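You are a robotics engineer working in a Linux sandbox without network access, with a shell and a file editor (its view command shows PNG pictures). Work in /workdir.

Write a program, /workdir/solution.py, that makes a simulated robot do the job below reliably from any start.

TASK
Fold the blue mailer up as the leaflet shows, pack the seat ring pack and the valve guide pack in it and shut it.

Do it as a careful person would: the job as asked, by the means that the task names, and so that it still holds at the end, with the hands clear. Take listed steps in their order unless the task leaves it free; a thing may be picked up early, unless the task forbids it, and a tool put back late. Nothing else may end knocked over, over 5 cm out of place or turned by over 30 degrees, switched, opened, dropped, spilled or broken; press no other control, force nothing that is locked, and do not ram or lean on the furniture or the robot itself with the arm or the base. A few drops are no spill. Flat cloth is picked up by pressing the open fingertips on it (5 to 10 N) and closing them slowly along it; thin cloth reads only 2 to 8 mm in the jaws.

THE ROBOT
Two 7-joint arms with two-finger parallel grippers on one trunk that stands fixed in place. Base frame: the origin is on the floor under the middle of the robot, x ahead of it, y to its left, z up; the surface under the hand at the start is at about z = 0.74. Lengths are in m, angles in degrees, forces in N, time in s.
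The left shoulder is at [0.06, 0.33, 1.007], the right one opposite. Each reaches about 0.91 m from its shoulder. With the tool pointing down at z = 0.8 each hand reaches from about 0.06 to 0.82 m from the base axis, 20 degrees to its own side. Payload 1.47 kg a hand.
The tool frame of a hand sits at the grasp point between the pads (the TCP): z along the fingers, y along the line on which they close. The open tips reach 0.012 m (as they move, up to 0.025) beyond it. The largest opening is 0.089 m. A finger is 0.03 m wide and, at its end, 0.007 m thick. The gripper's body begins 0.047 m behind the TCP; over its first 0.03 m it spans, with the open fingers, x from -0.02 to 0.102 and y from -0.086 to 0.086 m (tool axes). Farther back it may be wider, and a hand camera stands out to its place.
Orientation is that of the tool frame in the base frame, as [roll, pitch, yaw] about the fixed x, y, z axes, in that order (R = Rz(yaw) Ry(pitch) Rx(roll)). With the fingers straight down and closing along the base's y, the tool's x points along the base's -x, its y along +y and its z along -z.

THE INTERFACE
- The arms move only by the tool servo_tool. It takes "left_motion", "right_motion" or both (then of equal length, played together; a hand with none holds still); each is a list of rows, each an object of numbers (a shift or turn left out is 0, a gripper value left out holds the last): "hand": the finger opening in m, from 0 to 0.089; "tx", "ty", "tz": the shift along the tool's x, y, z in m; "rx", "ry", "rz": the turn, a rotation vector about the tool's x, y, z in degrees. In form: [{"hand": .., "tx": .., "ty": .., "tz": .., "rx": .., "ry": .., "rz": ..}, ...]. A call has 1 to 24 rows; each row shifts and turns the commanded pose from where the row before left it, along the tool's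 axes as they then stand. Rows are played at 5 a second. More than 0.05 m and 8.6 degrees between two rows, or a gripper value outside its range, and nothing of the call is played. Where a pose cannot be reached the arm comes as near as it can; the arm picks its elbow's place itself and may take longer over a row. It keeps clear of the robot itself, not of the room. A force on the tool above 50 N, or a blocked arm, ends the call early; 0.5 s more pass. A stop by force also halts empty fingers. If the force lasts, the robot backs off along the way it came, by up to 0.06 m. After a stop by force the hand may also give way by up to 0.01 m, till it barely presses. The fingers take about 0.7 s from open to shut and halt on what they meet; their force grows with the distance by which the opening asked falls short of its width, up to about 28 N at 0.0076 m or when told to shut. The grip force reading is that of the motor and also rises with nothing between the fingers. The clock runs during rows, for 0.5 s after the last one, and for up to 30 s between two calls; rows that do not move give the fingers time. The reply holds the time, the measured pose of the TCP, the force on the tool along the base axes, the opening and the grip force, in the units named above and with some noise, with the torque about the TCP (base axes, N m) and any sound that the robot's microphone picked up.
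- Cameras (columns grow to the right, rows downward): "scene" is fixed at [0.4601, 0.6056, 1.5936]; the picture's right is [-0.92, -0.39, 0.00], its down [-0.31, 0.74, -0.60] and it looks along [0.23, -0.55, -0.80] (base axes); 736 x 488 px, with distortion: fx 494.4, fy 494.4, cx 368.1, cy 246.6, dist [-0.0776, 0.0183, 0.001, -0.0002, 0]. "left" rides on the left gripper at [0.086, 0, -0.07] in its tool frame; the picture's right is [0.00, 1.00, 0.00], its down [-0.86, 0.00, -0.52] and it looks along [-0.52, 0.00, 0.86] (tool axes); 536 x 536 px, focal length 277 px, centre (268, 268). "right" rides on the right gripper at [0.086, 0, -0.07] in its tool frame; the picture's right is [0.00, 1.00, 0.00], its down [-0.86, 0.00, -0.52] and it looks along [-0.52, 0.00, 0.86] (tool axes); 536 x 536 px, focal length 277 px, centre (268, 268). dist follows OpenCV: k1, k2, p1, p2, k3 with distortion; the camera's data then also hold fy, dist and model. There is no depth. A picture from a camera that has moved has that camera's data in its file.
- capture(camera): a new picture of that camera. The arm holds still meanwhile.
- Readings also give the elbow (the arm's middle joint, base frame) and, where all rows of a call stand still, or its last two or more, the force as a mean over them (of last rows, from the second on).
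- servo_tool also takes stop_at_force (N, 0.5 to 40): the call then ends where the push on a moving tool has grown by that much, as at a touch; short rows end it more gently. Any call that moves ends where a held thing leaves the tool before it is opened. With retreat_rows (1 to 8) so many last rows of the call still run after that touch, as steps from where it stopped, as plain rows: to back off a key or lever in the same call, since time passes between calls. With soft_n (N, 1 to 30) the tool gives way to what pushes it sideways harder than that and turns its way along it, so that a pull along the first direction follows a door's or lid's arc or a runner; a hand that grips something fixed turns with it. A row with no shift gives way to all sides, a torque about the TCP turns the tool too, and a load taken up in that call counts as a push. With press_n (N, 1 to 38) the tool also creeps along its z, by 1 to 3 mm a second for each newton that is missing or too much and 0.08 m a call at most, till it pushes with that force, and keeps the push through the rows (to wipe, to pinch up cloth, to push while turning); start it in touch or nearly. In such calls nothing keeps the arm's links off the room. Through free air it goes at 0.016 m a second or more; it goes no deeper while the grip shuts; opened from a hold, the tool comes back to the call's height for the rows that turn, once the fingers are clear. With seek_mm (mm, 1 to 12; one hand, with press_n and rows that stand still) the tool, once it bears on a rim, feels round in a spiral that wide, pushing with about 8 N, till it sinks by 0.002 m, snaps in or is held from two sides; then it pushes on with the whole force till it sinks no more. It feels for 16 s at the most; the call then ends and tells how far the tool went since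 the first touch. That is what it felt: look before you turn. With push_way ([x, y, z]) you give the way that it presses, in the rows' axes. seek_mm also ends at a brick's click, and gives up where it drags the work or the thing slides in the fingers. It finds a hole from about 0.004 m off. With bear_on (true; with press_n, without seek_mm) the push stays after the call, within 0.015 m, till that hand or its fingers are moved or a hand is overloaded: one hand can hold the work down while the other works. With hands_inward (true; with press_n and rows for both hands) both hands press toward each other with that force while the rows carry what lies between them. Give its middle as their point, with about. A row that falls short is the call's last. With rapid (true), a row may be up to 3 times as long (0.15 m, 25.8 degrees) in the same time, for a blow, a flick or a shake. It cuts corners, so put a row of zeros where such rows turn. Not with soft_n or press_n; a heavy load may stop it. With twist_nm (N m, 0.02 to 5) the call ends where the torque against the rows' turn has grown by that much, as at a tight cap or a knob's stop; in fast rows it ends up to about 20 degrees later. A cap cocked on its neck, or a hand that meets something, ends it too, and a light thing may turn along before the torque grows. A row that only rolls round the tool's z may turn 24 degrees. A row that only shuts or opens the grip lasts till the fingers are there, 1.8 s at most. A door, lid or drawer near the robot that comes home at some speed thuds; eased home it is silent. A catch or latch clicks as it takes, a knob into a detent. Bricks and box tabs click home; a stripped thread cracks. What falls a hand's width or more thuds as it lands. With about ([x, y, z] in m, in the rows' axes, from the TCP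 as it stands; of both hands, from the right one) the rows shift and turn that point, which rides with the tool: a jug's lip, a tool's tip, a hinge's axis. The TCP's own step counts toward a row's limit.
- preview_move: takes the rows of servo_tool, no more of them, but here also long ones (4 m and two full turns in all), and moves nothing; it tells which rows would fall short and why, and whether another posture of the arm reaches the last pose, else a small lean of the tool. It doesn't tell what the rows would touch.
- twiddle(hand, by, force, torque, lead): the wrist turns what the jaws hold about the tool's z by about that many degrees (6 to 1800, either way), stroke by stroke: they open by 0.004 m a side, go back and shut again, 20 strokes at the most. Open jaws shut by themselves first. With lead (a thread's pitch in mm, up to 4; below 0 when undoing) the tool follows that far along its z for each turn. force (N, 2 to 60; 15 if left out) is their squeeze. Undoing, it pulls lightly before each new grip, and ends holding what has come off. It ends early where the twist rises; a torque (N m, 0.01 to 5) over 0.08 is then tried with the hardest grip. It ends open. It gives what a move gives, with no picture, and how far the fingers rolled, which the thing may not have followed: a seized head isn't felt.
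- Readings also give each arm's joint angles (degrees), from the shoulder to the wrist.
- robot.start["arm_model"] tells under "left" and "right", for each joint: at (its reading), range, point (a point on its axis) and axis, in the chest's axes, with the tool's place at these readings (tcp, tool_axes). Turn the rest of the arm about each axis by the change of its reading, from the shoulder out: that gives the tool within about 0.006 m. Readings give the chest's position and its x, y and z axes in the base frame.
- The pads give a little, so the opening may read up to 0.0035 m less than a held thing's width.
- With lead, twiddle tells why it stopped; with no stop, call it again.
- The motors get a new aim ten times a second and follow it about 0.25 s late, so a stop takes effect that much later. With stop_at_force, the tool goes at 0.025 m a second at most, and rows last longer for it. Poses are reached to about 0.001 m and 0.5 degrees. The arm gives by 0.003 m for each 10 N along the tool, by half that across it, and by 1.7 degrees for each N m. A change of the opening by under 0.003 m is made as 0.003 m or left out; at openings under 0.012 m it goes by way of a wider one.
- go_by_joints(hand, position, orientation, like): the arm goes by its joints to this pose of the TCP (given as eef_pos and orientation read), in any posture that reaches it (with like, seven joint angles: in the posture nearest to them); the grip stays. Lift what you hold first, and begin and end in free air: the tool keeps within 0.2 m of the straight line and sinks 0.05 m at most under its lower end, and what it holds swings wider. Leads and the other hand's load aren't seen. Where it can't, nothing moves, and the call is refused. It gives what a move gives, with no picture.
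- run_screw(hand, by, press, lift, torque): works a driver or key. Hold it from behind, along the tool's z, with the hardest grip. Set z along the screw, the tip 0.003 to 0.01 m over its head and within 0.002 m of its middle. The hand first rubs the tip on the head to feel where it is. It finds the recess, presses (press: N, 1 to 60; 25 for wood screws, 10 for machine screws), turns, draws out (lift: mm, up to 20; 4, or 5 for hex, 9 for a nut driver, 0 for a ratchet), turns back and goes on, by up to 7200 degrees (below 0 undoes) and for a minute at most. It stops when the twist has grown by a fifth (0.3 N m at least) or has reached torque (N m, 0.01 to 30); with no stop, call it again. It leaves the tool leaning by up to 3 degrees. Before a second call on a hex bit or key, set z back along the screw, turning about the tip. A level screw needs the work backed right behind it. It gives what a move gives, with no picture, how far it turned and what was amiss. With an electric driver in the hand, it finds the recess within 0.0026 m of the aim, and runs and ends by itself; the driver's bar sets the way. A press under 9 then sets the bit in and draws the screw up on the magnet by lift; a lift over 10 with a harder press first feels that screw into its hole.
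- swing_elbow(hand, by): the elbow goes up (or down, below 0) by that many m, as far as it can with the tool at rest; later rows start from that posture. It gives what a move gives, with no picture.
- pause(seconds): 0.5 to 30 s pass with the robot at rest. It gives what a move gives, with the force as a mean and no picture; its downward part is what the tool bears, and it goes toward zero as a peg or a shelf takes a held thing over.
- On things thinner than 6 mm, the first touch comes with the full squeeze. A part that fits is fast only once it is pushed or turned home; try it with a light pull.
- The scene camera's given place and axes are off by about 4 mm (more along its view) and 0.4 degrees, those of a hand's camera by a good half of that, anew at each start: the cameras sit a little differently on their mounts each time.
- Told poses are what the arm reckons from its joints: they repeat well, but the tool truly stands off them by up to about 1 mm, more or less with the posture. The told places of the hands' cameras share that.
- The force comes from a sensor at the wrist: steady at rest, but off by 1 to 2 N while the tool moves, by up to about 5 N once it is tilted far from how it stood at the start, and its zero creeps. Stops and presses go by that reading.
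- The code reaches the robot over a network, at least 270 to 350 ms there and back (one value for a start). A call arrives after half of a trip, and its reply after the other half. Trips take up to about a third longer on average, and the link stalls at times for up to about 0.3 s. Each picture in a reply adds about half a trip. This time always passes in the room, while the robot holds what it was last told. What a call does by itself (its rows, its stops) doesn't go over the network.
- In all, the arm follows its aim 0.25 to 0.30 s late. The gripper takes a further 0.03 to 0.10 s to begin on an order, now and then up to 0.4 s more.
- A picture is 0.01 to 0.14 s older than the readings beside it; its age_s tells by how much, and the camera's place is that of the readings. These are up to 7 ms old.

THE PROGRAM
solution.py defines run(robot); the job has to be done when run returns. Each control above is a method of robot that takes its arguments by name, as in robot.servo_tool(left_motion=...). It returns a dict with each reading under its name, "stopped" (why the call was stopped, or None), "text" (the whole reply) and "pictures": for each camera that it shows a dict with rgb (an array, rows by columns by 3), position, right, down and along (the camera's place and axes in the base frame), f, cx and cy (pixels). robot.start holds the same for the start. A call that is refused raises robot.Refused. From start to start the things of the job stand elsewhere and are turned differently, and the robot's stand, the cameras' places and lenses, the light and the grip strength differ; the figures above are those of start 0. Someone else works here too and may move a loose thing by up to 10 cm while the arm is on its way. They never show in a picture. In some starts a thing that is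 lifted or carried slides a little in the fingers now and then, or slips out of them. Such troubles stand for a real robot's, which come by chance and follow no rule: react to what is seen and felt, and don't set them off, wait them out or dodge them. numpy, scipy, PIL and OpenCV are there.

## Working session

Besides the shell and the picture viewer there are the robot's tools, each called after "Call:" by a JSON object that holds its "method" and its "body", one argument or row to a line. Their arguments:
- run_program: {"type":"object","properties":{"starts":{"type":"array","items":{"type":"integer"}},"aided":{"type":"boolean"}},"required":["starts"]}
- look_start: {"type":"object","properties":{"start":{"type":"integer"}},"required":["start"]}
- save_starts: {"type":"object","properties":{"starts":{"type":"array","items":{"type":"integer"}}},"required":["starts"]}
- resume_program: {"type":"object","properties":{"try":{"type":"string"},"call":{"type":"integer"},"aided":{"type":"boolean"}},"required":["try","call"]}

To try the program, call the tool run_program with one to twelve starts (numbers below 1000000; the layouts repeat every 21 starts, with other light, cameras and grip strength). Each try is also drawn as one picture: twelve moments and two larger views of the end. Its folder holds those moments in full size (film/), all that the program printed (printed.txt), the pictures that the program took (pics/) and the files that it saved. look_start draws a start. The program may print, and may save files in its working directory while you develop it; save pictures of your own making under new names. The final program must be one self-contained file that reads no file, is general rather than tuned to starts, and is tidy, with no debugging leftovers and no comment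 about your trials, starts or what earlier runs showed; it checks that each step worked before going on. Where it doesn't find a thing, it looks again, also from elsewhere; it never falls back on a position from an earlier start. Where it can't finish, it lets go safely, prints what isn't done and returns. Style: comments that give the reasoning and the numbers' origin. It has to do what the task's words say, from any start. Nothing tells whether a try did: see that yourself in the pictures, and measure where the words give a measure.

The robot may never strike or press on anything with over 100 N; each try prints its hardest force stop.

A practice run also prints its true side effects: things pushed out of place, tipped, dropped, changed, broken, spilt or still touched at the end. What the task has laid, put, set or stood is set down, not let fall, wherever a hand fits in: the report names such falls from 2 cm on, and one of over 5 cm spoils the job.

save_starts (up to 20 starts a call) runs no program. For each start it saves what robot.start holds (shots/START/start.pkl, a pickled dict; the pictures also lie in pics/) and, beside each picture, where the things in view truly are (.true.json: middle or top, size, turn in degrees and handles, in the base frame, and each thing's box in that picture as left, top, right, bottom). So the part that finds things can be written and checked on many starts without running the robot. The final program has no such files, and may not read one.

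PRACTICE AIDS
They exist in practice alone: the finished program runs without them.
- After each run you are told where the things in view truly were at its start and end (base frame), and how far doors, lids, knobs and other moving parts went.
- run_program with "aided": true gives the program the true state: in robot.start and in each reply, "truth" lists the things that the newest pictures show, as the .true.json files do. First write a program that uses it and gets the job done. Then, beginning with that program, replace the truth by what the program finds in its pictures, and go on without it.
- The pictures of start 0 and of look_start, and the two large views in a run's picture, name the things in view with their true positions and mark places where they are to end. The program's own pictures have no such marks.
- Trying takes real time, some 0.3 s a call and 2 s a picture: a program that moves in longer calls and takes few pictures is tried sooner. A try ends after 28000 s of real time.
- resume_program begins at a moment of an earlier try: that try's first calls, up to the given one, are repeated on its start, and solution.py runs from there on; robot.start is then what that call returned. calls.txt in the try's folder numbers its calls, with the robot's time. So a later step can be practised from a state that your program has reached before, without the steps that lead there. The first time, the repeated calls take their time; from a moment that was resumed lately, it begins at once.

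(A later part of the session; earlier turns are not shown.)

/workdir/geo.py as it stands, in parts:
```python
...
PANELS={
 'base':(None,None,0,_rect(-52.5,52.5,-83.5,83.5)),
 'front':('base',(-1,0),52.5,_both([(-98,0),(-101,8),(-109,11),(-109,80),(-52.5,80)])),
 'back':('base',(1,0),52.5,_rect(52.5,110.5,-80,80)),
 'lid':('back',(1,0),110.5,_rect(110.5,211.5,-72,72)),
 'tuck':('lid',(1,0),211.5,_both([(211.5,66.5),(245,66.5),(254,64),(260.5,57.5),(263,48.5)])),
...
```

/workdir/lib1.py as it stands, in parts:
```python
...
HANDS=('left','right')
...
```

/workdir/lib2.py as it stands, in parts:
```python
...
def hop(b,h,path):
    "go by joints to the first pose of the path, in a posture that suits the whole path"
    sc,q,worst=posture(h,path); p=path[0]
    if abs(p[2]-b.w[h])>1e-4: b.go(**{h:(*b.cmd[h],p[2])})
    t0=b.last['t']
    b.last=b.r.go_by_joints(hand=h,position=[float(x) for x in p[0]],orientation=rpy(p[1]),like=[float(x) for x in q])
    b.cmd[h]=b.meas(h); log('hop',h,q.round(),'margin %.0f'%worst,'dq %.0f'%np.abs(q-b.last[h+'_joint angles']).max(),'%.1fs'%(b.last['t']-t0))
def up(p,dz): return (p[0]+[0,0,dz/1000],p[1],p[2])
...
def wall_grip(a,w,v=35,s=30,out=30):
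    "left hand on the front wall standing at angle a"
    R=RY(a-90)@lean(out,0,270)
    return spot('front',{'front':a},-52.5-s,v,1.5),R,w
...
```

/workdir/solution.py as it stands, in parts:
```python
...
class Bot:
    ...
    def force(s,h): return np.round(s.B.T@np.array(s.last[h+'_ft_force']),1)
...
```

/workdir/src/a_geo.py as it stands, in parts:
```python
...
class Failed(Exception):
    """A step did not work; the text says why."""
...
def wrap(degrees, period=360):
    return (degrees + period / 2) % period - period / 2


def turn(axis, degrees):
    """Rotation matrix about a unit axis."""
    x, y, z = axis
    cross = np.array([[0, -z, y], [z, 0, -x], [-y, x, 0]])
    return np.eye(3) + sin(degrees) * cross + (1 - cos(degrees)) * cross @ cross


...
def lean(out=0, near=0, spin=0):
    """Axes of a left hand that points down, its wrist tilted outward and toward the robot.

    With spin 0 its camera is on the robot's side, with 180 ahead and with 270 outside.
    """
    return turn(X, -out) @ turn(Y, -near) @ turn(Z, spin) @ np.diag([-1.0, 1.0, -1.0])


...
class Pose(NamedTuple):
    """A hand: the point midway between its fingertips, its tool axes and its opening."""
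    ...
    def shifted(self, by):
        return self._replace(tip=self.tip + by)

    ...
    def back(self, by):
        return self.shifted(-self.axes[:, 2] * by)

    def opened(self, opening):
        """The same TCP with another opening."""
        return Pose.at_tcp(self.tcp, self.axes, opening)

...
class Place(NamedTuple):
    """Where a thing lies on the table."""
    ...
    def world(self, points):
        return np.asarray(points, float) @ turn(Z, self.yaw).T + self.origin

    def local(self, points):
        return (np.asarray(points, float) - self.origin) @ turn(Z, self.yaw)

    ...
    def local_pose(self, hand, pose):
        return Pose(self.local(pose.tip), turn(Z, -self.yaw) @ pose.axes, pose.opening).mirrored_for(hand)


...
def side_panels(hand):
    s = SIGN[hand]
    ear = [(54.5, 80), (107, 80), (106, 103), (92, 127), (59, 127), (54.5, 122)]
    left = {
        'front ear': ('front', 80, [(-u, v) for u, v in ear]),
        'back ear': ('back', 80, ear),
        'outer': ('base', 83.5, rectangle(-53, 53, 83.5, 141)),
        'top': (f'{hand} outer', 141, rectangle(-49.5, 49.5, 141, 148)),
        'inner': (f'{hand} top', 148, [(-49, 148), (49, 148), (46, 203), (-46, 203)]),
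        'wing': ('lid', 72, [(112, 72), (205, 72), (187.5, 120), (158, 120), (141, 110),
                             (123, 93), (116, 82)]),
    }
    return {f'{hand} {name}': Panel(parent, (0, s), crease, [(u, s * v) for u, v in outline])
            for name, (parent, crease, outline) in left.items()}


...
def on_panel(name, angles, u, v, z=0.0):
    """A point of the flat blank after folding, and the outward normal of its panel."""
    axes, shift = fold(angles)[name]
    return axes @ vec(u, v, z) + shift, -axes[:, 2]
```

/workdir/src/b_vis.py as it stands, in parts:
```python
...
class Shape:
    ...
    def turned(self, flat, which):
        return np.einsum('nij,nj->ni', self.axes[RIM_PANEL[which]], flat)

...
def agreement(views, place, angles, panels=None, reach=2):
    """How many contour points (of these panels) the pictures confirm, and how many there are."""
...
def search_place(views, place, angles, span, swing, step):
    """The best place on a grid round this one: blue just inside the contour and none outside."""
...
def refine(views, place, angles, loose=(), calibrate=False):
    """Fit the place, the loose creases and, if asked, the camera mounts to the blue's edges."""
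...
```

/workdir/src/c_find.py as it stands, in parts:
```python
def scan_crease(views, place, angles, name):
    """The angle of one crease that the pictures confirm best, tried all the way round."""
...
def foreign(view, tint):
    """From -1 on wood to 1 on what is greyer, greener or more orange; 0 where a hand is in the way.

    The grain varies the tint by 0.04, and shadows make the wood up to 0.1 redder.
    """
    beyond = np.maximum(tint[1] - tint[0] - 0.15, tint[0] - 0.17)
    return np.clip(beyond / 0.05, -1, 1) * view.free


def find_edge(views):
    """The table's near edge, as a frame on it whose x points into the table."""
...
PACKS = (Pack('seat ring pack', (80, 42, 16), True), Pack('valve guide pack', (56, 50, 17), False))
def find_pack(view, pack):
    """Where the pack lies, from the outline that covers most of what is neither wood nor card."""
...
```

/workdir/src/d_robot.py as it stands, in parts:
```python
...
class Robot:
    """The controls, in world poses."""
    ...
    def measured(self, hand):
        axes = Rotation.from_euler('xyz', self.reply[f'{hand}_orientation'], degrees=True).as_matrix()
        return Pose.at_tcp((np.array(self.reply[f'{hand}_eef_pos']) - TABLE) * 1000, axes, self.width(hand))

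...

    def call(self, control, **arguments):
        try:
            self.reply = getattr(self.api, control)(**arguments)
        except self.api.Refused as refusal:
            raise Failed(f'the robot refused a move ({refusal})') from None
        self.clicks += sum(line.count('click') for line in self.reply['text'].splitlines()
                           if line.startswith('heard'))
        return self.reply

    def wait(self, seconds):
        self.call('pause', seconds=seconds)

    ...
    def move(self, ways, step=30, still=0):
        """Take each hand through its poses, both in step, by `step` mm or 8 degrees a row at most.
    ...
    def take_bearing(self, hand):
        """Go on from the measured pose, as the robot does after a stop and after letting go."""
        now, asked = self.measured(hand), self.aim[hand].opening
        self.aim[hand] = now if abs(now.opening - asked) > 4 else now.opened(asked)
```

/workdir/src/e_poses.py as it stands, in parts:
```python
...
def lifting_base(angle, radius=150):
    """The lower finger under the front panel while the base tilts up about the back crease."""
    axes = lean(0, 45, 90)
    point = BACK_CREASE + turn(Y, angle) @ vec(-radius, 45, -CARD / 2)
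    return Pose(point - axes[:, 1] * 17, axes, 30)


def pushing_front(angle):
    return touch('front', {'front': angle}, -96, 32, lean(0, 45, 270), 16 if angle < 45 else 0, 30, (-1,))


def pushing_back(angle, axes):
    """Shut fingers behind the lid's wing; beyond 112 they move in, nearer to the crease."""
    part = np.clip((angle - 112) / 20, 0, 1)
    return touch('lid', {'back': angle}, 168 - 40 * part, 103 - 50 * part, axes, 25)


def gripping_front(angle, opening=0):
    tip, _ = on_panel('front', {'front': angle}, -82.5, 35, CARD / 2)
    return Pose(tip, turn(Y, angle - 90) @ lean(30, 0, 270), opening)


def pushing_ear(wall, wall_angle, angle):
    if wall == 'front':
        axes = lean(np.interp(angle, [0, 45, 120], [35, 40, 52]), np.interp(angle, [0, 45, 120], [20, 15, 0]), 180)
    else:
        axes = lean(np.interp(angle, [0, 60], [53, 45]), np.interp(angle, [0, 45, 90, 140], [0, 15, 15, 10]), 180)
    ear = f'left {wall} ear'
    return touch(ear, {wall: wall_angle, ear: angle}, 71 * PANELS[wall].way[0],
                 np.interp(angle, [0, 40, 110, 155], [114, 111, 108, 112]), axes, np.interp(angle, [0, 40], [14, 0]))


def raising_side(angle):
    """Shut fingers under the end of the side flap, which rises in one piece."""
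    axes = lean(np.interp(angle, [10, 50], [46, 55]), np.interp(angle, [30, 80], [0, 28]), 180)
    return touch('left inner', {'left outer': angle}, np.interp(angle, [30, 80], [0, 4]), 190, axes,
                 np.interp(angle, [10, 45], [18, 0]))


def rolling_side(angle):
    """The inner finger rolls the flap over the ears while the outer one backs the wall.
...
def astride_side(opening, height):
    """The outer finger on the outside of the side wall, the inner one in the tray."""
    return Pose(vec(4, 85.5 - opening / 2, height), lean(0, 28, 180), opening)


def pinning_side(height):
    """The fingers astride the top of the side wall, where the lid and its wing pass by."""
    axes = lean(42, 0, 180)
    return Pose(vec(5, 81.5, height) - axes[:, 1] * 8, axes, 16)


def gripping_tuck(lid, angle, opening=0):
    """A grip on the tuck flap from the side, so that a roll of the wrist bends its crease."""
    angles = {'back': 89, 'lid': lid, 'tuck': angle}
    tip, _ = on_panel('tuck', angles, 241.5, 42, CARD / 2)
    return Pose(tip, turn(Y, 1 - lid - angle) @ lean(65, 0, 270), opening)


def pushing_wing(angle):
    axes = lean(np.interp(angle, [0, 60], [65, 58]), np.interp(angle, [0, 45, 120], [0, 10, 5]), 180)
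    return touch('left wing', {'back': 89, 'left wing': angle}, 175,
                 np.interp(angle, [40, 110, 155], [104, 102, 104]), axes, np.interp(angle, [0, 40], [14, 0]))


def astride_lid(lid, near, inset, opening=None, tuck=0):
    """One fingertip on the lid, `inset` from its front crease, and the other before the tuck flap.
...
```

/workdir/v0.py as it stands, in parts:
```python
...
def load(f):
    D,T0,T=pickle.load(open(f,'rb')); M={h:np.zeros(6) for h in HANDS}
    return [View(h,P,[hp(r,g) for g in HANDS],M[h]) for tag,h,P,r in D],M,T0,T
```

```bash
cd /workdir; sed -i 's/tint\[1\] - tint\[0\] - 0.15, tint\[0\] - 0.17/tint[1] - tint[0] - 0.12, tint[0] - 0.17/' src/c_find.py
cat > src/f_job.py <<'E'


# ------------------------------------------------------------------------------ the job

CLEAR = 265                 # fingertip height that passes over the upright lid, 213 high
ASIDE = vec(450, 300, CLEAR)        # where a hand waits and changes its posture
TRIES = 3


def steps(first, last, size):
    return np.linspace(first, last, int(np.ceil(abs(last - first) / size)) + 1)


class Job:
    """What is known of the mailer, and the steps that fold, fill and shut it."""

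    def __init__(self, api):
        self.robot = Robot(api)
        self.place = Place(540, 0, 0)       # the middle of the hands' reach, until it is seen
        self.angles = {}
        self.locked = set()         # creases that a side wall's tabs hold
        self.edge = None
        self.lane = 0               # y of the free strip between the packs
        self.holder = None          # the hand that has the front wall

    # -------------------------------------------------------------------------- means

    def go(self, ways, frame=None, **options):
        """Move hands to a pose or through a list of them, given in the mailer's frame."""
        frame = frame or self.place
        self.robot.move({hand: [frame.pose(hand, pose) for pose in ([way] if isinstance(way, Pose) else way)]
                         for hand, way in ways.items()}, **options)

    def at(self, hand, frame=None):
        return (frame or self.place).local_pose(hand, self.robot.aim[hand])

    def retire(self, hand):
        now = self.at(hand, WORLD)
        if np.linalg.norm(now.tip - ASIDE) > 20:
            self.go({hand: [now.up(max(0, CLEAR - now.tip[2])), now._replace(tip=ASIDE)]}, WORLD, step=45)

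    def approach(self, hand, path, frame=None):
        """Come down to the first pose of the path, in a posture that suits all of it."""
        self.retire(hand)
        route = [(frame or self.place).pose(hand, pose) for pose in (path[0].up(CLEAR - path[0].tip[2]), *path)]
        self.robot.hop(hand, [route[0]._replace(tip=WORLD.pose(hand, Pose(ASIDE, route[0].axes)).tip), *route])
        self.robot.move({hand: route[:2]}, step=45)
        self.robot.take_bearing(hand)

    def release(self, hand, opening, back):
        """Open the fingers and draw them off along their length."""
        self.go({hand: self.at(hand).opened(opening)}, still=1)
        self.robot.take_bearing(hand)
        self.go({hand: self.at(hand).back(back)})
        if hand == self.holder:
            self.holder = None

    def fit(self, views, scan=(), calibrate=False):
        """Take over the fit to these pictures if they confirm it."""
        place, angles = self.place, dict(self.angles)
        for span in (0, 32):
            if span:
                place = search_place(views, self.place, self.angles, span, 12, 4)
            for name in scan:
                angles[name] = scan_crease(views, place, angles, name)
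            place, angles = refine(views, place, angles, sorted(set(angles) - self.locked), calibrate)
            confirmed, expected = agreement(views, place, angles)
            if confirmed > max(30, 0.7 * expected):
                self.place, self.angles = place, angles
                return
        raise Failed('the mailer is not seen where it should be')

    def look(self, *scan):
        """Measure the mailer anew from where the hands are; the named creases may stand anyhow."""
        self.fit([self.robot.view(hand) for hand in HANDS], scan)

    def views_from(self, pose, frame=WORLD):
        for hand in HANDS:
            self.approach(hand, [pose], frame)
        return [self.robot.view(hand) for hand in HANDS]

    def find_again(self):
        """Look from both sides for a mailer that may have been moved by 100."""
        views = self.views_from(Pose(vec(0, 230, 200), lean(10, 0, 260), 88), self.place._replace(yaw=0))
        self.place = search_place(views, self.place, self.angles, 128, 40, 8)
        self.fit(views, [name for name in PANELS if name in self.angles and name not in self.locked])

    def clear_hands(self):
        """Let go of whatever is held and get both hands out of the way."""
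        for hand in sorted(HANDS, key=lambda each: each == self.holder):
            width = self.robot.width(hand)
            self.release(hand, min(88, width + 20) if width > 1.5 else 0, 50)
            self.retire(hand)

    def attempt(self, step, *arguments):
        for count in range(TRIES):
            try:
                if count:
                    self.clear_hands()
                    self.find_again()
                return step(*arguments)
            except Failed:
                if count == TRIES - 1:
                    raise

    def require(self, crease, least):
        if self.angles[crease] < least:
            raise Failed(f'the {crease} panel stands at only {self.angles[crease]:.0f} degrees')

    # -------------------------------------------------------------------------- the flat blank

    def survey(self):
        """Find the blank, the table's edge and the free strip between the packs."""
        views = [self.robot.view(hand) for hand in HANDS]
        ahead = self.views_from(Pose(vec(520, 170, 270), lean(0, 0, 180), 88))
        views += ahead
        self.edge = find_edge(ahead)
        self.place = search_place(views, self.place, {}, 210, 180, 14)
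        self.place = search_place(views, self.place, {}, 14, 6, 7)
        self.fit(views)
        self.fit(views, calibrate=True)
        spots = [next(filter(None, (find_pack(view, pack) for view in views[::-1])), None) for pack in PACKS]
        left = min((spot.y for spot in spots if spot and spot.y > self.place.y), default=self.place.y + 270)
        right = max((spot.y for spot in spots if spot and spot.y < self.place.y), default=self.place.y - 270)
        # As near straight ahead as leaves 290 to each pack: 203 of blank and room for a hand.
        self.lane = (left + right) / 2 if left - right < 580 else np.clip(0, right + 290, left - 290)

    def line_up(self):
        """Slide the blank on two fingertips until its front panel overhangs the edge by 37."""
        goal = Place(*self.edge.world((72, self.lane, 0))[:2], self.edge.yaw)
        middle, hub = X * 70, X * 30    # it turns about the one; 112 round the other is all card
        press = Pose(Y * 112, lean(0, 0, 180))      # 3 into the card gives about 6 N
        for stroke in range(14):
            shift, swing = goal.world(middle) - self.place.world(middle), wrap(goal.yaw - self.place.yaw)
            if abs(goal.x - self.place.x) < 4 and abs(goal.y - self.place.y) < 15 and abs(swing) < 2:
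                return stroke > 0

            def partway(part):
                yaw = self.place.yaw + swing * part
                return Place(*(self.place.world(middle) + shift * part - turn(Z, yaw) @ middle)[:2], yaw)

            # The card follows the fingers by about 0.8; no fingertip goes farther than 110.
            share = min(1.2, 110 / (np.linalg.norm(shift) + 2.2 * abs(swing)))
            frames = [Place(*partway(part).world(hub)[:2], swing * (part - share / 2))
                      for part in np.linspace(0, share, 6)]
            if not stroke:
                for hand in HANDS:
                    self.approach(hand, [press.up(70), press], frames[0])
            self.go(dict.fromkeys(HANDS, press.up(15)), frames[0])
            self.go(dict.fromkeys(HANDS, press), frames[0], step=6, still=1)
            self.robot.move({hand: [frame.pose(hand, press) for frame in frames] for hand in HANDS}, step=6, still=1)
            self.go(dict.fromkeys(HANDS, [press.up(15), press.up(90)]), frames[-1])
            self.place = partway(0.8 * share)
            self.look()
        raise Failed('the blank does not slide to the edge')

    def calibrate(self):
        """Close pictures from three sides of each hand tell how its camera sits."""
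        self.line_up()
        poses = [Pose(vec(0, 195, 75), lean(0, 0, 95)), Pose(vec(20, 140, 75), lean(0, 0, 180)),
                 Pose(vec(20, 140, 75), lean(0, 0, 265))]
        for hand in HANDS:
            self.approach(hand, poses)
        views = []
        for pose in poses:
            self.go(dict.fromkeys(HANDS, pose))
            views += [self.robot.view(hand) for hand in HANDS]
        self.fit(views)
        self.fit(views, calibrate=True)

    def look_at_edge(self):
        self.look()
        if abs(self.edge.local(self.place.origin)[0] - 72) > 8 or abs(self.place.yaw - self.edge.yaw) > 5:
            raise Failed('the blank has left its place at the edge')

    def lift_back(self):
        """Tilt the base up while the back panel is held down, so that the lid stays up for a finger."""
        self.line_up()
        hold = Pose(vec(88, 45, -3), lean(30, -12, 180))       # about 15 N
        arc = [lifting_base(angle) for angle in steps(0, 90, 6)]
        below = lifting_base(0, 185).up(-9)
        self.approach('left', [hold.up(60), hold])
        self.approach('right', [below.up(70), below, *arc])
        self.look_at_edge()
        self.go({'left': hold.up(20), 'right': below})
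        self.go({'left': hold, 'right': arc[0].up(-9)}, step=6, still=1)
        self.go({'right': arc}, step=12, still=3)
        self.go({'right': arc[:6:-1]}, step=12, still=1)
        self.go({'left': [hold.up(12), hold._replace(tip=vec(40, 110, 100))]}, step=15)
        self.go({'right': arc[6::-1]}, step=12, still=1)
        self.go({'right': [arc[0].back(30), arc[0].back(90)]})
        self.look('back')
        self.require('back', 28)

    def fold_front(self):
        self.line_up()
        hold = Pose(vec(15, 50, -2), lean(35, 0, 180))
        under = pushing_front(0).up(-8)
        self.approach('left', [hold.up(60), hold])
        self.approach('right', [under.back(80), *map(pushing_front, (0, 60, 150))])
        self.look_at_edge()
        self.go({'left': hold.up(25), 'right': under.back(30)})
        self.go({'left': hold, 'right': under}, step=6, still=1)
        self.overbend('right', pushing_front, 0, 150, 65, 14)
        self.go({'right': self.at('right').back(60)})
        self.go({'left': [hold.up(20), hold.back(60).up(60)]})
        self.look('front')
        self.require('front', 72)

    def overbend(self, hand, pushing, first, farthest, last, seconds):
        """Push a panel far over, give its crease time to set and let it come back gently."""
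        self.go({hand: [pushing(angle) for angle in steps(first, farthest, 8)]}, step=12, still=1)
        self.robot.wait(seconds)
        self.go({hand: [pushing(angle) for angle in steps(farthest, last, 12)]}, step=15)

    def fold_back(self):
        hold, axes = Pose(vec(0, 120, 1), lean(45, 0, 180)), lean(40, -12, 180)
        first = self.angles['back'] - 10
        beside = pushing_back(first, axes).shifted(Y * 50)
        self.approach('left', [hold.up(60), hold])
        self.approach('right', [beside.up(60), *(pushing_back(angle, axes) for angle in (first, 100, 148))])
        self.look()
        self.go({'left': hold.up(25), 'right': beside})
        self.go({'left': hold, 'right': pushing_back(first, axes)}, step=8, still=1)
        self.overbend('right', lambda angle: pushing_back(angle, axes), first, 148, 66, 14)
        self.go({'right': self.at('right').shifted(Y * 60)})
        self.go({'left': [hold.up(20), hold.back(60).up(60)]})
        self.look('back')
        self.require('back', 72)

    # -------------------------------------------------------------------------- the tray

    def hold_front(self, hand):
        """Have the front wall in this hand, at the place where both arms reach round the mailer."""
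        if self.holder == hand and 1.5 < self.robot.width(hand) < 6:
            return
        if self.holder:
            self.release(self.holder, 30, 90)
        self.retire(OTHER[hand])
        self.approach(hand, [gripping_front(85, 40).back(70), gripping_front(85)])
        self.look()
        grip = gripping_front(np.clip(self.angles['front'], 75, 90), 40)
        self.go({hand: grip.back(30)})
        self.go({hand: grip}, step=10)
        self.go({hand: grip._replace(opening=0)}, still=2)
        self.holder = hand
        if not 1.5 < self.robot.width(hand) < 6:
            raise Failed('the front wall is not in the fingers')
        # 170 from the edge keeps the hands off the leaflet's stand; the arms work best at 550.
        folded = [side for side in HANDS if f'{side} inner' in self.locked]
        self.carry(Place(min(550, self.edge.x + 170), 0 if folded else self.lane, 0))

    def carry(self, goal):
        if 'front' not in self.locked:
            self.angles['front'] = 85
        self.go({self.holder: gripping_front(self.angles['front'])}, goal, step=15, still=1)
        self.place = goal

    def fold_ear(self, hand, wall):
        self.hold_front(OTHER[hand])
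        ear = f'{hand} {wall} ear'

        def pushing(angle):
            return pushing_ear(wall, self.angles[wall], angle)

        def behind():
            _, normal = on_panel(f'left {wall} ear', {wall: self.angles[wall]}, 0, 0)
            return pushing(0).shifted(normal * 10)

        self.approach(hand, [behind().back(45), *map(pushing, (0, 90, 155))])
        self.look()
        self.go({hand: [behind().back(45), behind()]})
        self.overbend(hand, pushing, 0, 155, 70, 8)
        self.go({hand: pushing(70).back(60)})
        self.look(ear)
        self.require(ear, 78)

    def straighten_back(self, hand):
        """A back wall that leans out lifts its ear into the way of the side wall's top."""
        axes = lean(45, -5, 180)
        arc = [pushing_back(angle, axes) for angle in (62, 70, 80, 90, 98)]
        self.approach(hand, [arc[0].shifted(Y * 60), *arc])
        self.look()
        self.go({hand: arc}, step=12, still=3)
        self.go({hand: arc[:0:-1]}, step=8)
        self.go({hand: arc[1].shifted(Y * 60)})

    def fold_side(self, hand):
        holder = OTHER[hand]
        self.hold_front(holder)
        if 'back' not in self.locked:
            self.straighten_back(hand)
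        beside = raising_side(10)._replace(tip=vec(0, 235, 70))
        self.approach(hand, [beside, *map(raising_side, (10, 50, 90)), *map(rolling_side, (0, 80, 140))])
        self.look()

        # Tilting the mailer lifts the flap's end off the table, for the fingers to get under it.
        held, front = self.at(holder), self.angles['front']
        level = held if 'front' in self.locked else held.turned(Y, 77 - front, FRONT_CREASE)
        self.go({holder: level.turned(X, -8, SIDE_CREASE).up(8), hand: beside._replace(tip=vec(0, 225, 14))},
                step=15, still=1)
        self.go({hand: beside._replace(tip=vec(0, 190, 10))}, step=10)
        self.go({holder: held.turned(Y, 88 - front, FRONT_CREASE), hand: raising_side(16)}, step=8)
        self.go({hand: [*map(raising_side, steps(20, 84, 8)), rolling_side(0)]}, step=15)

        # Slowly, since the fingers lag behind the arm and the opening changes with the angle.
        self.go({hand: [rolling_side(angle) for angle in steps(0, 140, 1.5)[1:]]})
        self.go({hand: [astride_side(33, 36), astride_side(34, 24)]}, step=3)
        clicks = self.robot.clicks
        for way in ([astride_side(opening, 24 + 0.15 * (34 - opening)) for opening in steps(30.5, 13, 3.5)],
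                    astride_side(9.5, 27).opened(0)):
            try:
                self.go({hand: way}, still=2)
            except Stopped:
                pass        # the flap giving way reads as a held thing leaving the fingers
        self.go({hand: self.at(hand).opened(28)}, still=2)
        self.robot.take_bearing(hand)
        self.go({hand: astride_side(28, 92)._replace(tip=vec(-8, 80, 92))})

        # A push of about 18 N on the wall top sends the tabs into their slots.
        push = Pose(vec(0, 80, 57), lean(12, 20, 180))
        self.go({hand: [push.up(28), push.up(15)]})
        self.go({hand: push}, step=4, still=3)
        self.go({hand: [push.up(20), push.back(70)]})
        if self.robot.clicks == clicks:
            self.angles.update({f'{hand} outer': 45, f'{hand} top': 45, f'{hand} inner': 45})
            raise Failed(f'the {hand} side wall did not click in')
        square = {'front': 88.5, 'back': 88.5, f'{hand} front ear': 90, f'{hand} back ear': 90,
                  f'{hand} outer': 90, f'{hand} top': 81, f'{hand} inner': 98}
        self.angles.update(square)
        self.locked.update(square)
        self.look()

    # -------------------------------------------------------------------------- the packs

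    def seek(self, pack):
        """Where the pack lies, looking from more and more places until it shows."""
        for tip in (vec(560, 280, 250), vec(680, 200, 250), vec(480, 150, 270), vec(600, 420, 250)):
            for view in self.views_from(Pose(tip, lean(0, 0, 180), 88)):
                spot = find_pack(view, pack)
                if spot:
                    return spot
        raise Failed(f'the {pack.name} was not found')

    def put_in(self, pack, first):
        if self.holder:
            self.release(self.holder, 30, 90)
        spot = self.seek(pack)
        hand = 'left' if spot.y > self.place.y else 'right'
        self.retire(OTHER[hand])
        width = pack.size[1]
        down = Pose(vec(2, 15, 11), lean(0, 12, 0), width - 6)     # farther out the fingers meet the wall
        way_in = [down._replace(tip=vec(-50, 220, 100)), down._replace(tip=vec(-50, 35, 100)), down.up(84), down]

        def grip_at(spot):
            # The wrist turns from the camera's being on the robot's side through 200 degrees.
            spin = (SIGN[hand] * spot.yaw - 20) % 180 + 20
            return spot._replace(yaw=SIGN[hand] * spin), Pose(Z * 7, lean(0, 12, 0), width + 30)

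        frame, grip = grip_at(spot)
        self.approach(hand, [grip.up(60), grip, *(frame.local_pose(hand, self.place.pose(hand, pose))
                                                  for pose in [way_in[0].turned(Z, 20, way_in[0].tip), *way_in[1:]])], frame)
        spot = find_pack(self.robot.view(hand), pack)
        if not spot or np.linalg.norm(spot.origin - frame.origin) > 25 or abs(wrap(spot.yaw - frame.yaw, 180)) > 20:
            raise Failed(f'the {pack.name} is no longer where it lay')
        frame = spot._replace(yaw=frame.yaw + wrap(spot.yaw - frame.yaw, 180))
        self.go({hand: [grip.up(30), grip]}, frame, step=15)
        self.go({hand: grip._replace(opening=width + 6)}, frame)
        self.go({hand: self.at(hand).opened(down.opening)}, still=2)
        self.require_held(hand, pack)
        self.go({hand: self.at(hand).up(25)})
        self.require_held(hand, pack)
        held = self.at(hand)
        spin = SIGN[hand] * frame.yaw
        self.go({hand: [held.up(68)] + [way_in[0].turned(Z, 20 + (spin - 20) * (1 - part), way_in[0].tip)._replace(
            tip=held.up(68).tip * (1 - part) + way_in[0].tip * part) for part in (1 / 3, 2 / 3, 1)] + way_in[1:3]})
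        self.require_held(hand, pack)
        self.go({hand: down.up(14)}, step=20)
        self.go({hand: down}, step=5, still=1)
        self.go({hand: self.at(hand).opened(width + 5)}, still=1)
        self.robot.take_bearing(hand)
        self.go({hand: self.at(hand).up(65)}, step=20)
        if first:       # push it aside, to make room for the other one
            finger = down._replace(tip=vec(2, -22, 11), opening=0)
            self.go({hand: [finger.up(60).shifted(Y * 22), finger.up(40), finger]}, step=15)
            self.go({hand: finger.shifted(Y * 29)}, step=8, still=1)
            self.go({hand: [finger.shifted(Y * 22).up(3), finger.shifted(Y * 22).up(80)]})
        self.go({hand: self.at(hand)._replace(tip=vec(-40, 5, 130))})
        self.look()

    def require_held(self, hand, pack):
        if self.robot.width(hand) < pack.size[1] - 4:
            raise Failed(f'the {pack.name} is not in the fingers')

    # -------------------------------------------------------------------------- the lid

    def pin(self, hand):
        self.approach(hand, [pinning_side(70).back(60), pinning_side(57)])
        self.look()
        self.go({hand: pinning_side(70)})
        self.go({hand: pinning_side(54)}, step=4, still=2)

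    def unpin(self, hand):
        self.go({hand: [pinning_side(72), pinning_side(72).back(70)]})

    def hold_tuck(self, hand, farthest=0):
        def grip(opening):
            return gripping_tuck(self.angles.get('lid', 0), self.angles.get('tuck', 0), opening)

        self.approach(hand, [grip(26).back(70), *(gripping_tuck(0, angle) for angle in
                                                  steps(self.angles.get('tuck', 0), max(farthest, self.angles.get('tuck', 0)), 30))])
        self.look()
        self.go({hand: [grip(26).back(50), grip(26)]}, step=20)
        self.go({hand: grip(0)}, still=2)
        if not 1.5 < self.robot.width(hand) < 6:
            raise Failed('the tuck flap is not in the fingers')

    def bend_tuck(self):
        self.angles.setdefault('lid', 0)
        self.angles.setdefault('tuck', 0)
        self.retire('right')
        self.pin('left')
        self.hold_tuck('right', 112)
        self.overbend('right', lambda angle: gripping_tuck(0, angle), self.angles['tuck'], 112, 66, 6)
        self.release('right', 22, 90)
        self.unpin('left')
        self.look('tuck')
        self.require('tuck', 55)

    def fold_wing(self, hand):
        wing, holder = f'{hand} wing', OTHER[hand]
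        behind = pushing_wing(0).shifted(X * 12)
        self.approach(hand, [behind.back(70), *map(pushing_wing, (0, 90, 155))])
        self.hold_tuck(holder)
        self.go({hand: behind})
        self.overbend(hand, pushing_wing, 0, 153, 70, 8)
        self.go({hand: pushing_wing(70).back(70)})
        self.release(holder, 22, 90)
        self.look(wing)
        self.require(wing, 82)

    def close_lid(self):
        """Bring the lid down with one finger while the other curls the tuck flap into the tray."""
        self.retire('left')
        self.pin('right')
        first = min(self.angles['lid'], 52) - 8
        sweep = [astride_lid(lid, -10 * lid / 52, 22 + 8 * lid / 52, 88) for lid in steps(first, 52, 4.5)]
        curl = [astride_lid(52 + 3 * part, -10 + 30 * part, 30 + 3 * part, tuck=66 + 52 * part)
                for part in np.linspace(0, 1, 12)]
        enter = [astride_lid(lid, 20 + 0.7 * (lid - 55), 33, tuck=118) for lid in steps(55, 68, 2.6)[1:]]
        self.approach('left', [sweep[0].up(70), sweep[0], sweep[-1], enter[-1]])
        self.go({'left': sweep[0]}, step=20)
        self.go({'left': sweep}, step=10)
        self.go({'left': curl[0]}, step=6)
        self.go({'left': curl[1:]}, still=1)
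        self.go({'left': enter}, still=1)
        self.go({'left': [astride_lid(68, 15, 33, 52), astride_lid(68, 0, 33, 64)]}, step=8)
        self.go({'left': [astride_lid(lid, 0, 33 - 0.6 * (lid - 68), 64) for lid in steps(68, 88, 3)[1:]]}, still=1)
        home = astride_lid(91, 0, 20, 64).up(-3)
        self.go({'left': home}, step=2, still=2)
        self.go({'left': home.up(20)}, step=4)
        self.go({'left': home.up(100)})
        self.unpin('right')
        self.angles['tuck'] = 90
        self.look('lid')
        self.require('lid', 87)

    # -------------------------------------------------------------------------- all of it

    def plan(self):
        """The steps in the leaflet's order: what each achieves, and how."""
        yield 'finding the mailer', self.survey
        yield 'sliding it to the edge', self.calibrate
        yield 'lifting the lid', self.lift_back
        yield 'the front wall', self.fold_front
        yield 'the back wall', self.fold_back
        # The side with the nearer pack is folded first; then the mailer can move to the middle.
        first, second = ('right', 'left') if self.lane > 0 else HANDS
        for hand in (second, first):
            for wall in ('back', 'front'):
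                yield f'the {hand} {wall} ear', self.fold_ear, hand, wall
        for hand in (first, second):
            yield f'the {hand} side wall', self.fold_side, hand
        for pack in PACKS:
            yield f'packing the {pack.name}', self.put_in, pack, pack == PACKS[0]
        yield 'bending the tuck flap', self.bend_tuck
        for hand in HANDS:
            yield f'the {hand} wing', self.fold_wing, hand
        yield 'shutting the lid', self.close_lid


def run(robot):
    job = Job(robot)
    for what, *step in job.plan():
        try:
            job.attempt(*step)
        except Failed as failure:
            print(f'Not done, from {what} on: {failure}.')
            break
    try:
        job.clear_hands()
    except Failed as failure:
        print(f'The hands are not clear: {failure}.')
E
python3 - <<'E'
import json
T=json.load(open('shots/0/pics/000_scene.true.json'))['things']
print([t['name'] for t in T])
E
```

```text
['blue mailer', 'seat ring pack', 'blue mailer inside', 'valve guide pack', 'blue mailer right front ear', 'blue mailer right inner wall', 'blue mailer right wall top', 'blue mailer right outer wall', 'blue mailer front wall', 'blue mailer left front ear', 'blue mailer right back ear', 'blue mailer left wall top', 'blue mailer left inner wall', 'blue mailer left outer wall', 'blue mailer back wall', 'blue mailer right lid wing']
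```

```bash
cd /workdir; cat > dev.py <<'E'


# ---- practice instrumentation
import pickle, inspect, traceback, base64, time
LOG, TRACE = open('log.txt', 'w'), open('trace.txt', 'w')
def fmt(a): return ' '.join(str(np.round(x, 1).tolist()) if isinstance(x, (np.ndarray, tuple, float)) else str(x) for x in a)
def trace(*a): print(fmt(a), file=TRACE, flush=True)
def log(*a): print(fmt(a), file=LOG, flush=True); trace('#', *a)
def short(n): return ''.join(w[0] for w in n.replace('lid', 'D').split()).upper() if ' ' in n else n
def panel_name(n):
    n = n[12:].replace('lid wing', 'wing').replace('wall top', 'top').replace(' wall', '').replace(' flap', '')
    return n if n in PANELS else None
class DevRobot(Robot):
    def __init__(s, api):
        s.n = 0; s.T = {}; s.fresh = set(); s.job = None
        if 'arm_model' not in api.start: api.start['arm_model'] = STATE['arm_model']
        if 'left_eef_pos' not in api.start:
            api.start.update(api.pause(seconds=0.5)); s.n += 1
        super().__init__(api)
    def call(s, control, **k):
        try: r = super().call(control, **k)
        except Failed as f: log('REFUSED', control, f); raise
        s.n += 1
        for t in r.get('truth', []): s.T[t['name']] = t; s.fresh.add(t['name'])
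        extra = [l for l in r['text'].split('\n') if not l.startswith(('t:', 'left_', 'right_', 'chest', 'stops so far')) and 'joints allow' not in l]
        if extra and control != 'capture': log('   !', s.n, ' | '.join(extra)[:260])
        if control != 'capture':
            fr = [f for f in inspect.stack(0) if f.function not in ('call', 'play', 'move', 'go', 'hop', 'wait')][0]
            P = s.job.place; o = []
            for h in HANDS:
                if h + '_motion' in k or k.get('hand') == h or np.linalg.norm(s.force(h)) > 5:
                    o += [h[0].upper(), P.local(s.measured(h).tip), 'w%.1f' % s.width(h), s.force(h) @ turn(Z, P.yaw)]
                    if control == 'go_by_joints': o += [np.round(r[h + '_joint angles']).astype(int).tolist()]
            tp, ta = s.truth()
            trace(s.n, 't%.0f' % r['t'], fr.function, *o, *(['B', P.local(tp.origin)[:2], '%.0f/%g' % (wrap(tp.yaw - P.yaw), s.T['blue mailer']['tilt'])] if tp else []),
                  *['%s=%.0f' % (short(n), a) for n, a in ta.items() if abs(a - (s.job.angles[n] if n in s.job.locked else 0)) > 2.5])
        return r
    def truth(s):
        t = s.T.get('blue mailer')
        return (t and Place(t['centre'][0] * 1000, t['centre'][1] * 1000, wrap(t['yaw'] + 90)),
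                {panel_name(n): t['now'] for n, t in s.T.items() if n.startswith('blue mailer ') and panel_name(n)})
    def view(s, hand):
        v = super().view(hand)
        v.raw = (hand, {**s.reply['pictures'][hand], 'rgb': None}, [tuple(s.measured(h)) for h in HANDS], s.n, s.reply['pictures'][hand]['rgb'])
        return v
    def take_bearing(s, hand):
        a = s.aim[hand]; super().take_bearing(hand); d = s.aim[hand].tcp - a.tcp
        if 2 < np.linalg.norm(d) < 30: trace('   bearing', hand, d)
class DevJob(Job):
    def fit(s, views, scan=(), calibrate=False):
        before = (tuple(s.place), dict(s.angles)); tp, ta = s.robot.truth(); t0 = time.time(); err = None
        try: super().fit(views, scan, calibrate)
        except Failed as f: err = f
        who = [f.function for f in inspect.stack(0) if f.function not in ('fit', 'look', 'look_at_edge')][0]
        pickle.dump(dict(views=[v.raw for v in views], mounts={h: m.copy() for h, m in s.robot.mounts.items()}, before=before, after=(tuple(s.place), dict(s.angles)), scan=scan, locked=set(s.locked),
                         truth=(tp and tuple(tp), ta), who=who), open('fit_%03d.pkl' % s.robot.n, 'wb'))
        c, e = agreement(views, s.place, s.angles)
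        log('  fit', s.robot.n, who, 'FAIL' if err else '', '%d/%d' % (c, e), *(['err', s.place.local(tp.origin)[:2], float(wrap(tp.yaw - s.place.yaw))] if tp else [np.array(s.place)]),
            *['%s=%.0f' % (short(n), a) + ('(%.0f)' % ta[n] if n in ta and abs(ta[n] - a) > 2.5 else '') for n, a in s.angles.items() if n not in s.locked], *([m for m in s.robot.mounts.values()] if calibrate else []))
        if USE_TRUTH and tp:
            if err or np.linalg.norm(tp.origin - s.place.origin) > 2.5 or abs(wrap(tp.yaw - s.place.yaw)) > 2: s.place = tp; log('   truth place used')
            for n in (set(s.angles) | set(scan)) - s.locked:
                if n in ta and abs(ta[n] - s.angles.get(n, 0)) > 4: s.angles[n] = ta[n]
        elif err: raise err
    def clear_hands(s):
        log('  clear_hands', s.robot.n, repr(sys.exc_info()[1])); super().clear_hands()
import sys
_init = Failed.__init__
def _noted(s, *a): _init(s, *a); log('  FAILED:', *a)
Failed.__init__ = _noted
Robot = DevRobot
def run(robot):
    job = DevJob(robot); job.robot.job = job; begin = 0
    if STATE:
        begin = STATE['index']; job.place = Place(*STATE['place']); job.edge = Place(*STATE['edge']); job.robot.n += STATE['n']
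        for k in ('angles', 'locked', 'lane', 'holder'): setattr(job, k, STATE[k])
        for h in HANDS:
            job.robot.mounts[h][:] = STATE['mounts'][h]; job.robot.aim[h] = Pose(*STATE['aim'][h])
    try:
        for index, (what, *step) in enumerate(job.plan()):
            if index < begin: continue
            if index >= STOP: break
            if index: pickle.dump(dict(index=index, n=job.robot.n, place=tuple(job.place), edge=tuple(job.edge), angles=job.angles, locked=job.locked, lane=job.lane, holder=job.holder, mounts=job.robot.mounts,
                             aim={h: tuple(p) for h, p in job.robot.aim.items()}, arm_model=robot.start['arm_model']), open('state_%02d.pkl' % index, 'wb'))
            log('STEP', index, what, 'call', job.robot.n, 't%.0f' % job.robot.reply['t'])
            try: job.attempt(*step)
            except Failed as failure:
                print(f'Not done, from {what} on: {failure}.'); break
        if STOP > 50: job.clear_hands()
    except Exception: log(traceback.format_exc()); print('CRASH')
    log('END', job.robot.n, 't%.0f' % job.robot.reply['t'])
E
cat > mk.py <<'E'
"usage: mk.py [final] [truth=1] [stop=N] [tries=N] [from=RUN:STEP]"
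import sys,glob,pickle,base64,py_compile
A=dict(a.split('=') if '=' in a else (a,1) for a in sys.argv[1:])
s=''.join(open(f).read() for f in sorted(glob.glob('/workdir/src/*.py')))
if 'final' not in A:
    state='None'
    if 'from' in A:
        r,i=A['from'].split(':'); f=glob.glob(f'/workdir/runs/{r}*/state_{int(i):02d}.pkl')[0]; b=open(f,'rb').read()
        state='pickle.loads(base64.b64decode(%r))'%base64.b64encode(b); print(f,'call',pickle.loads(b)['n'])
    s+=open('/workdir/dev.py').read()+f"\nUSE_TRUTH={A.get('truth',0)}\nSTOP={A.get('stop',99)}\nTRIES={A.get('tries',3)}\nSTATE={state}\n"
open('/workdir/solution.py','w').write(s); py_compile.compile('/workdir/solution.py',doraise=True)
E
python3 mk.py truth=1 tries=1; python3 -m pyflakes solution.py 2>&1 | head
```

```text
python3.13: No module named pyflakes
```

Call:
{"method": "run_program", "body": {
  "starts": [0],
  "aided": true
}}

```text
start 0: the program crashed; ended at 1 s after 1 calls; force stops 0; side effects: none; picture: runs/033_start0/film.png
truly, at the start (base frame, m): blue mailer middle [0.588, 0.089, 0.741], turned -86.0 degrees; seat ring pack middle [0.588, 0.367, 0.748], turned -5.0 degrees; blue mailer inside top [0.592, 0.089, 0.743], turned -86.0 degrees; valve guide pack middle [0.574, -0.251, 0.748], turned -126.0 degrees; blue mailer right front ear middle [0.515, -0.02, 0.741], turned to -0.0 degrees (shut 90.0, open 0.0); blue mailer right inner wall middle [0.6, -0.088, 0.741], turned to 0.0 degrees (shut 90.0, open 0.0); blue mailer right wall top middle [0.598, -0.056, 0.741], turned to 0.0 degrees (shut 90.0, open 0.0); blue mailer right outer wall middle [0.595, -0.024, 0.741], turned to -0.0 degrees (shut 90.0, open 0.0); blue mailer front wall middle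 [0.507, 0.083, 0.741], turned to 0.0 degrees (shut 90.0, open 0.0); blue mailer left front ear middle [0.501, 0.186, 0.741], turned to -0.0 degrees (shut 90.0, open 0.0); blue mailer right back ear middle [0.675, -0.009, 0.741], turned to 0.0 degrees (shut 90.0, open 0.0); blue mailer left wall top middle [0.578, 0.233, 0.741], turned to 0.0 degrees (shut 90.0, open 0.0); blue mailer left inner wall middle [0.576, 0.265, 0.741], turned to 0.0 degrees (shut 90.0, open 0.0); blue mailer left outer wall middle [0.58, 0.201, 0.741], turned to -0.0 degrees (shut 90.0, open 0.0); blue mailer back wall middle [0.669, 0.094, 0.741], turned to -0.0 degrees (shut 90.0, open 0.0); blue mailer right lid wing middle [0.756, 0.007, 0.741], turned to 0.0 degrees (shut 90.0, open 0.0)
truly, at the end (base frame, m): blue mailer middle [0.588, 0.089, 0.741], turned -86.0 degrees; seat ring pack middle [0.588, 0.367, 0.748], turned -5.0 degrees; blue mailer inside top [0.592, 0.089, 0.743], turned -86.0 degrees; valve guide pack middle [0.574, -0.251, 0.748], turned -126.0 degrees; blue mailer right front ear middle [0.515, -0.02, 0.741], turned to -0.0 degrees (shut 90.0, open 0.0); blue mailer right inner wall middle [0.6, -0.088, 0.741], turned to 0.0 degrees (shut 90.0, open 0.0); blue mailer right wall top middle [0.598, -0.056, 0.741], turned to 0.0 degrees (shut 90.0, open 0.0); blue mailer right outer wall middle [0.595, -0.024, 0.741], turned to -0.0 degrees (shut 90.0, open 0.0); blue mailer front wall middle [0.507, 0.083, 0.741], turned to 0.0 degrees (shut 90.0, open 0.0); blue mailer left front ear middle [0.501, 0.186, 0.741], turned to -0.0 degrees (shut 90.0, open 0.0); blue mailer right back ear middle [0.675, -0.009, 0.741], turned to 0.0 degrees (shut 90.0, open 0.0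); blue mailer left wall top middle [0.578, 0.233, 0.741], turned to 0.0 degrees (shut 90.0, open 0.0); blue mailer left inner wall middle [0.576, 0.265, 0.741], turned to 0.0 degrees (shut 90.0, open 0.0); blue mailer left outer wall middle [0.58, 0.201, 0.741], turned to -0.0 degrees (shut 90.0, open 0.0); blue mailer back wall middle [0.669, 0.094, 0.741], turned to -0.0 degrees (shut 90.0, open 0.0); blue mailer right lid wing middle [0.756, 0.007, 0.741], turned to 0.0 degrees (shut 90.0, open 0.0)
truly, parts that move: blue mailer right front ear turns from 90 (shut) to 0 (open) degrees: -0 at the start, -0 to -0 on the way, -0 at the end; blue mailer right inner wall turns from 90 (shut) to 0 (open) degrees: 0 at the start, 0 to 0 on the way, 0 at the end; blue mailer right wall top turns from 90 (shut) to 0 (open) degrees: 0 at the start, 0 to 0 on the way, 0 at the end; blue mailer right outer wall turns from 90 (shut) to 0 (open) degrees: -0 at the start, -0 to -0 on the way, -0 at the end; blue mailer front wall turns from 90 (shut) to 0 (open) degrees: 0 at the start, 0 to 0 on the way, 0 at the end; blue mailer left front ear turns from 90 (shut) to 0 (open) degrees: -0 at the start, -0 to -0 on the way, -0 at the end; blue mailer right back ear turns from 90 (shut) to 0 (open) degrees: 0 at the start, 0 to 0 on the way, 0 at the end; blue mailer left wall top turns from 90 (shut) to 0 (open) degrees: 0 at the start, 0 to 0 on the way, 0 at the end
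CRASH
Traceback (most recent call last):
  File "solution.py", line 1410, in run
    log('END', job.robot.n, 't%.0f' % job.robot.reply['t'])
                                      ~~~~~~~~~~~~~~~^^^^^
KeyError: 't'
```

```bash
cd /workdir; python3 - <<'E'
s=open('src/d_robot.py').read()
old=s[s.index("    def call(self"):s.index("    def wait(")]
new='''    def call(self, control, **arguments):
        try:
            reply = getattr(self.api, control)(**arguments)
        except self.api.Refused as refusal:
            raise Failed(f'the robot refused a call ({refusal})') from None
        self.reply = {**self.reply, **reply}        # a picture comes without the readings
        self.clicks += sum(line.count('click') for line in reply['text'].splitlines() if line.startswith('heard'))
        return reply

'''
open('src/d_robot.py','w').write(s.replace(old,new))
E
python3 mk.py truth=1 tries=1
```

```text
(no output)
```

Call:
{"method": "run_program", "body": {
  "starts": [0],
  "aided": true
}}

```text
start 0: the program ran to its end; ended at 213 s after 96 calls; force stops 0; side effects: none; picture: runs/034_start0/film.png
truly, at the start (base frame, m): blue mailer middle [0.588, 0.089, 0.741], turned -86.0 degrees; seat ring pack middle [0.588, 0.367, 0.748], turned -5.0 degrees; blue mailer inside top [0.592, 0.089, 0.743], turned -86.0 degrees; valve guide pack middle [0.574, -0.251, 0.748], turned -126.0 degrees; blue mailer right front ear middle [0.515, -0.02, 0.741], turned to -0.0 degrees (shut 90.0, open 0.0); blue mailer right inner wall middle [0.6, -0.088, 0.741], turned to 0.0 degrees (shut 90.0, open 0.0); blue mailer right wall top middle [0.598, -0.056, 0.741], turned to 0.0 degrees (shut 90.0, open 0.0); blue mailer right outer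 wall middle [0.595, -0.024, 0.741], turned to -0.0 degrees (shut 90.0, open 0.0); blue mailer front wall middle [0.507, 0.083, 0.741], turned to 0.0 degrees (shut 90.0, open 0.0); blue mailer left front ear middle [0.501, 0.186, 0.741], turned to -0.0 degrees (shut 90.0, open 0.0); blue mailer right back ear middle [0.675, -0.009, 0.741], turned to 0.0 degrees (shut 90.0, open 0.0); blue mailer left wall top middle [0.578, 0.233, 0.741], turned to 0.0 degrees (shut 90.0, open 0.0); blue mailer left inner wall middle [0.576, 0.265, 0.741], turned to 0.0 degrees (shut 90.0, open 0.0); blue mailer left outer wall middle [0.58, 0.201, 0.741], turned to -0.0 degrees (shut 90.0, open 0.0); blue mailer back wall middle [0.669, 0.094, 0.741], turned to -0.0 degrees (shut 90.0, open 0.0); blue mailer right lid wing middle [0.756, 0.007, 0.741], turned to 0.0 degrees (shut 90.0, open 0.0)
truly, at the end (base frame, m): blue mailer middle [0.462, 0.046, 0.741], turned -83.0 degrees; seat ring pack middle [0.588, 0.367, 0.748], turned -5.0 degrees; blue mailer inside top [0.466, 0.046, 0.743], turned -83.0 degrees; valve guide pack middle [0.574, -0.251, 0.748], turned -126.0 degrees; blue mailer left inner wall middle [0.439, 0.221, 0.742], turned to -0.0 degrees (shut 90.0, open 0.0); blue mailer left lid wing middle [0.59, 0.156, 0.805], turned to 0.7 degrees (shut 90.0, open 0.0); blue mailer left wall top middle [0.443, 0.19, 0.742], turned to 0.5 degrees (shut 90.0, open 0.0); blue mailer left back ear middle [0.523, 0.158, 0.758], turned to 0.2 degrees (shut 90.0, open 0.0); blue mailer left outer wall middle [0.447, 0.158, 0.742], turned to 0.3 degrees (shut 90.0, open 0.0); blue mailer right inner wall middle [0.484, -0.129, 0.742], turned to -0.0 degrees (shut 90.0, open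 0.0); blue mailer left front ear middle [0.37, 0.138, 0.747], turned to 0.0 degrees (shut 90.0, open 0.0); blue mailer right wall top middle [0.48, -0.098, 0.742], turned to 0.4 degrees (shut 90.0, open 0.0); blue mailer lid middle [0.602, 0.064, 0.805], turned to 0.2 degrees (shut 90.0, open 0.0); blue mailer right front ear middle [0.396, -0.066, 0.747], turned to 0.0 degrees (shut 90.0, open 0.0); blue mailer tuck flap middle [0.663, 0.072, 0.849], turned to -0.0 degrees (shut 90.0, open 0.0); blue mailer right outer wall middle [0.476, -0.066, 0.741], turned to -0.0 degrees (shut 90.0, open 0.0)
truly, parts that move: blue mailer right front ear turns from 90 (shut) to 0 (open) degrees: -0 at the start, -0 to -0 on the way, 0 at the end; blue mailer right inner wall turns from 90 (shut) to 0 (open) degrees: 0 at the start, 0 to 0 on the way, -0 at the end; blue mailer right wall top turns from 90 (shut) to 0 (open) degrees: 0 at the start, 0 to 0.4 on the way, 0.4 at the end; blue mailer right outer wall turns from 90 (shut) to 0 (open) degrees: -0 at the start, -0 to 0.1 on the way, -0 at the end; blue mailer front wall turns from 90 (shut) to 0 (open) degrees: 0 at the start, 0 to 28.6 on the way, 11.3 at the end; blue mailer left front ear turns from 90 (shut) to 0 (open) degrees: -0 at the start, -0 to -0 on the way, 0 at the end; blue mailer right back ear turns from 90 (shut) to 0 (open) degrees: 0 at the start, 0 to 0 on the way, 0 at the end; blue mailer left wall top turns from 90 (shut) to 0 (open) degrees: 0 at the start, 0 to 0.5 on the way, 0.5 at the end
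Not done, from the front wall on: a pose is out of reach.
```

```bash
cd /workdir; cat $(ls -d runs/* | tail -1)/log.txt | cut -c1-200
```

```text
STEP 0 finding the mailer call 0 t0
  fit 10 survey  523/675 err [1.8, -1.4] -0.1
  fit 10 survey  661/688 err [0.3, -0.5] 0.4 [0.7, -1.6, -4.6, -0.1, 0.3, -0.5] [1.9, -1.5, 0.7, 0.0, -0.4, -0.1]
STEP 1 sliding it to the edge call 10 t17
  fit 22 line_up  178/207 err [-1.6, 0.9] 0.5
  fit 28 line_up  178/203 err [-1.2, 0.0] -0.4
  fit 34 line_up  166/208 err [-2.1, 0.0] -0.4
  FAILED: the mailer is not seen where it should be
  fit 49 calibrate FAIL 447/667 err [-2.1, 0.0] -0.4
   truth place used
  fit 49 calibrate  559/686 err [-1.4, -1.2] -0.4 [-1.8, -3.0, -5.6, 0.2, -0.2, -0.3] [3.5, -4.3, -1.5, 0.7, 0.1, 0.1]
STEP 2 lifting the lid call 49 t95
  fit 57 lift_back  294/391 err [-1.7, -1.0] -0.4
  fit 67 lift_back  317/371 err [-0.9, -1.1] 0.9 back=36
STEP 3 the front wall call 67 t144
  fit 79 line_up  182/237 err [0.7, -1.0] -0.9 back=32(36)
  fit 87 fold_front  283/358 err [-1.5, -1.0] -0.2 back=36
   ! 90 right hand out of reach, approached as far as the arm can: row 6 (row 6: the arm would meet the robot's body; short by 0.005 m and 0.0 degrees)
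  FAILED: a pose is out of reach
  clear_hands 90 None
END 96 t213
```

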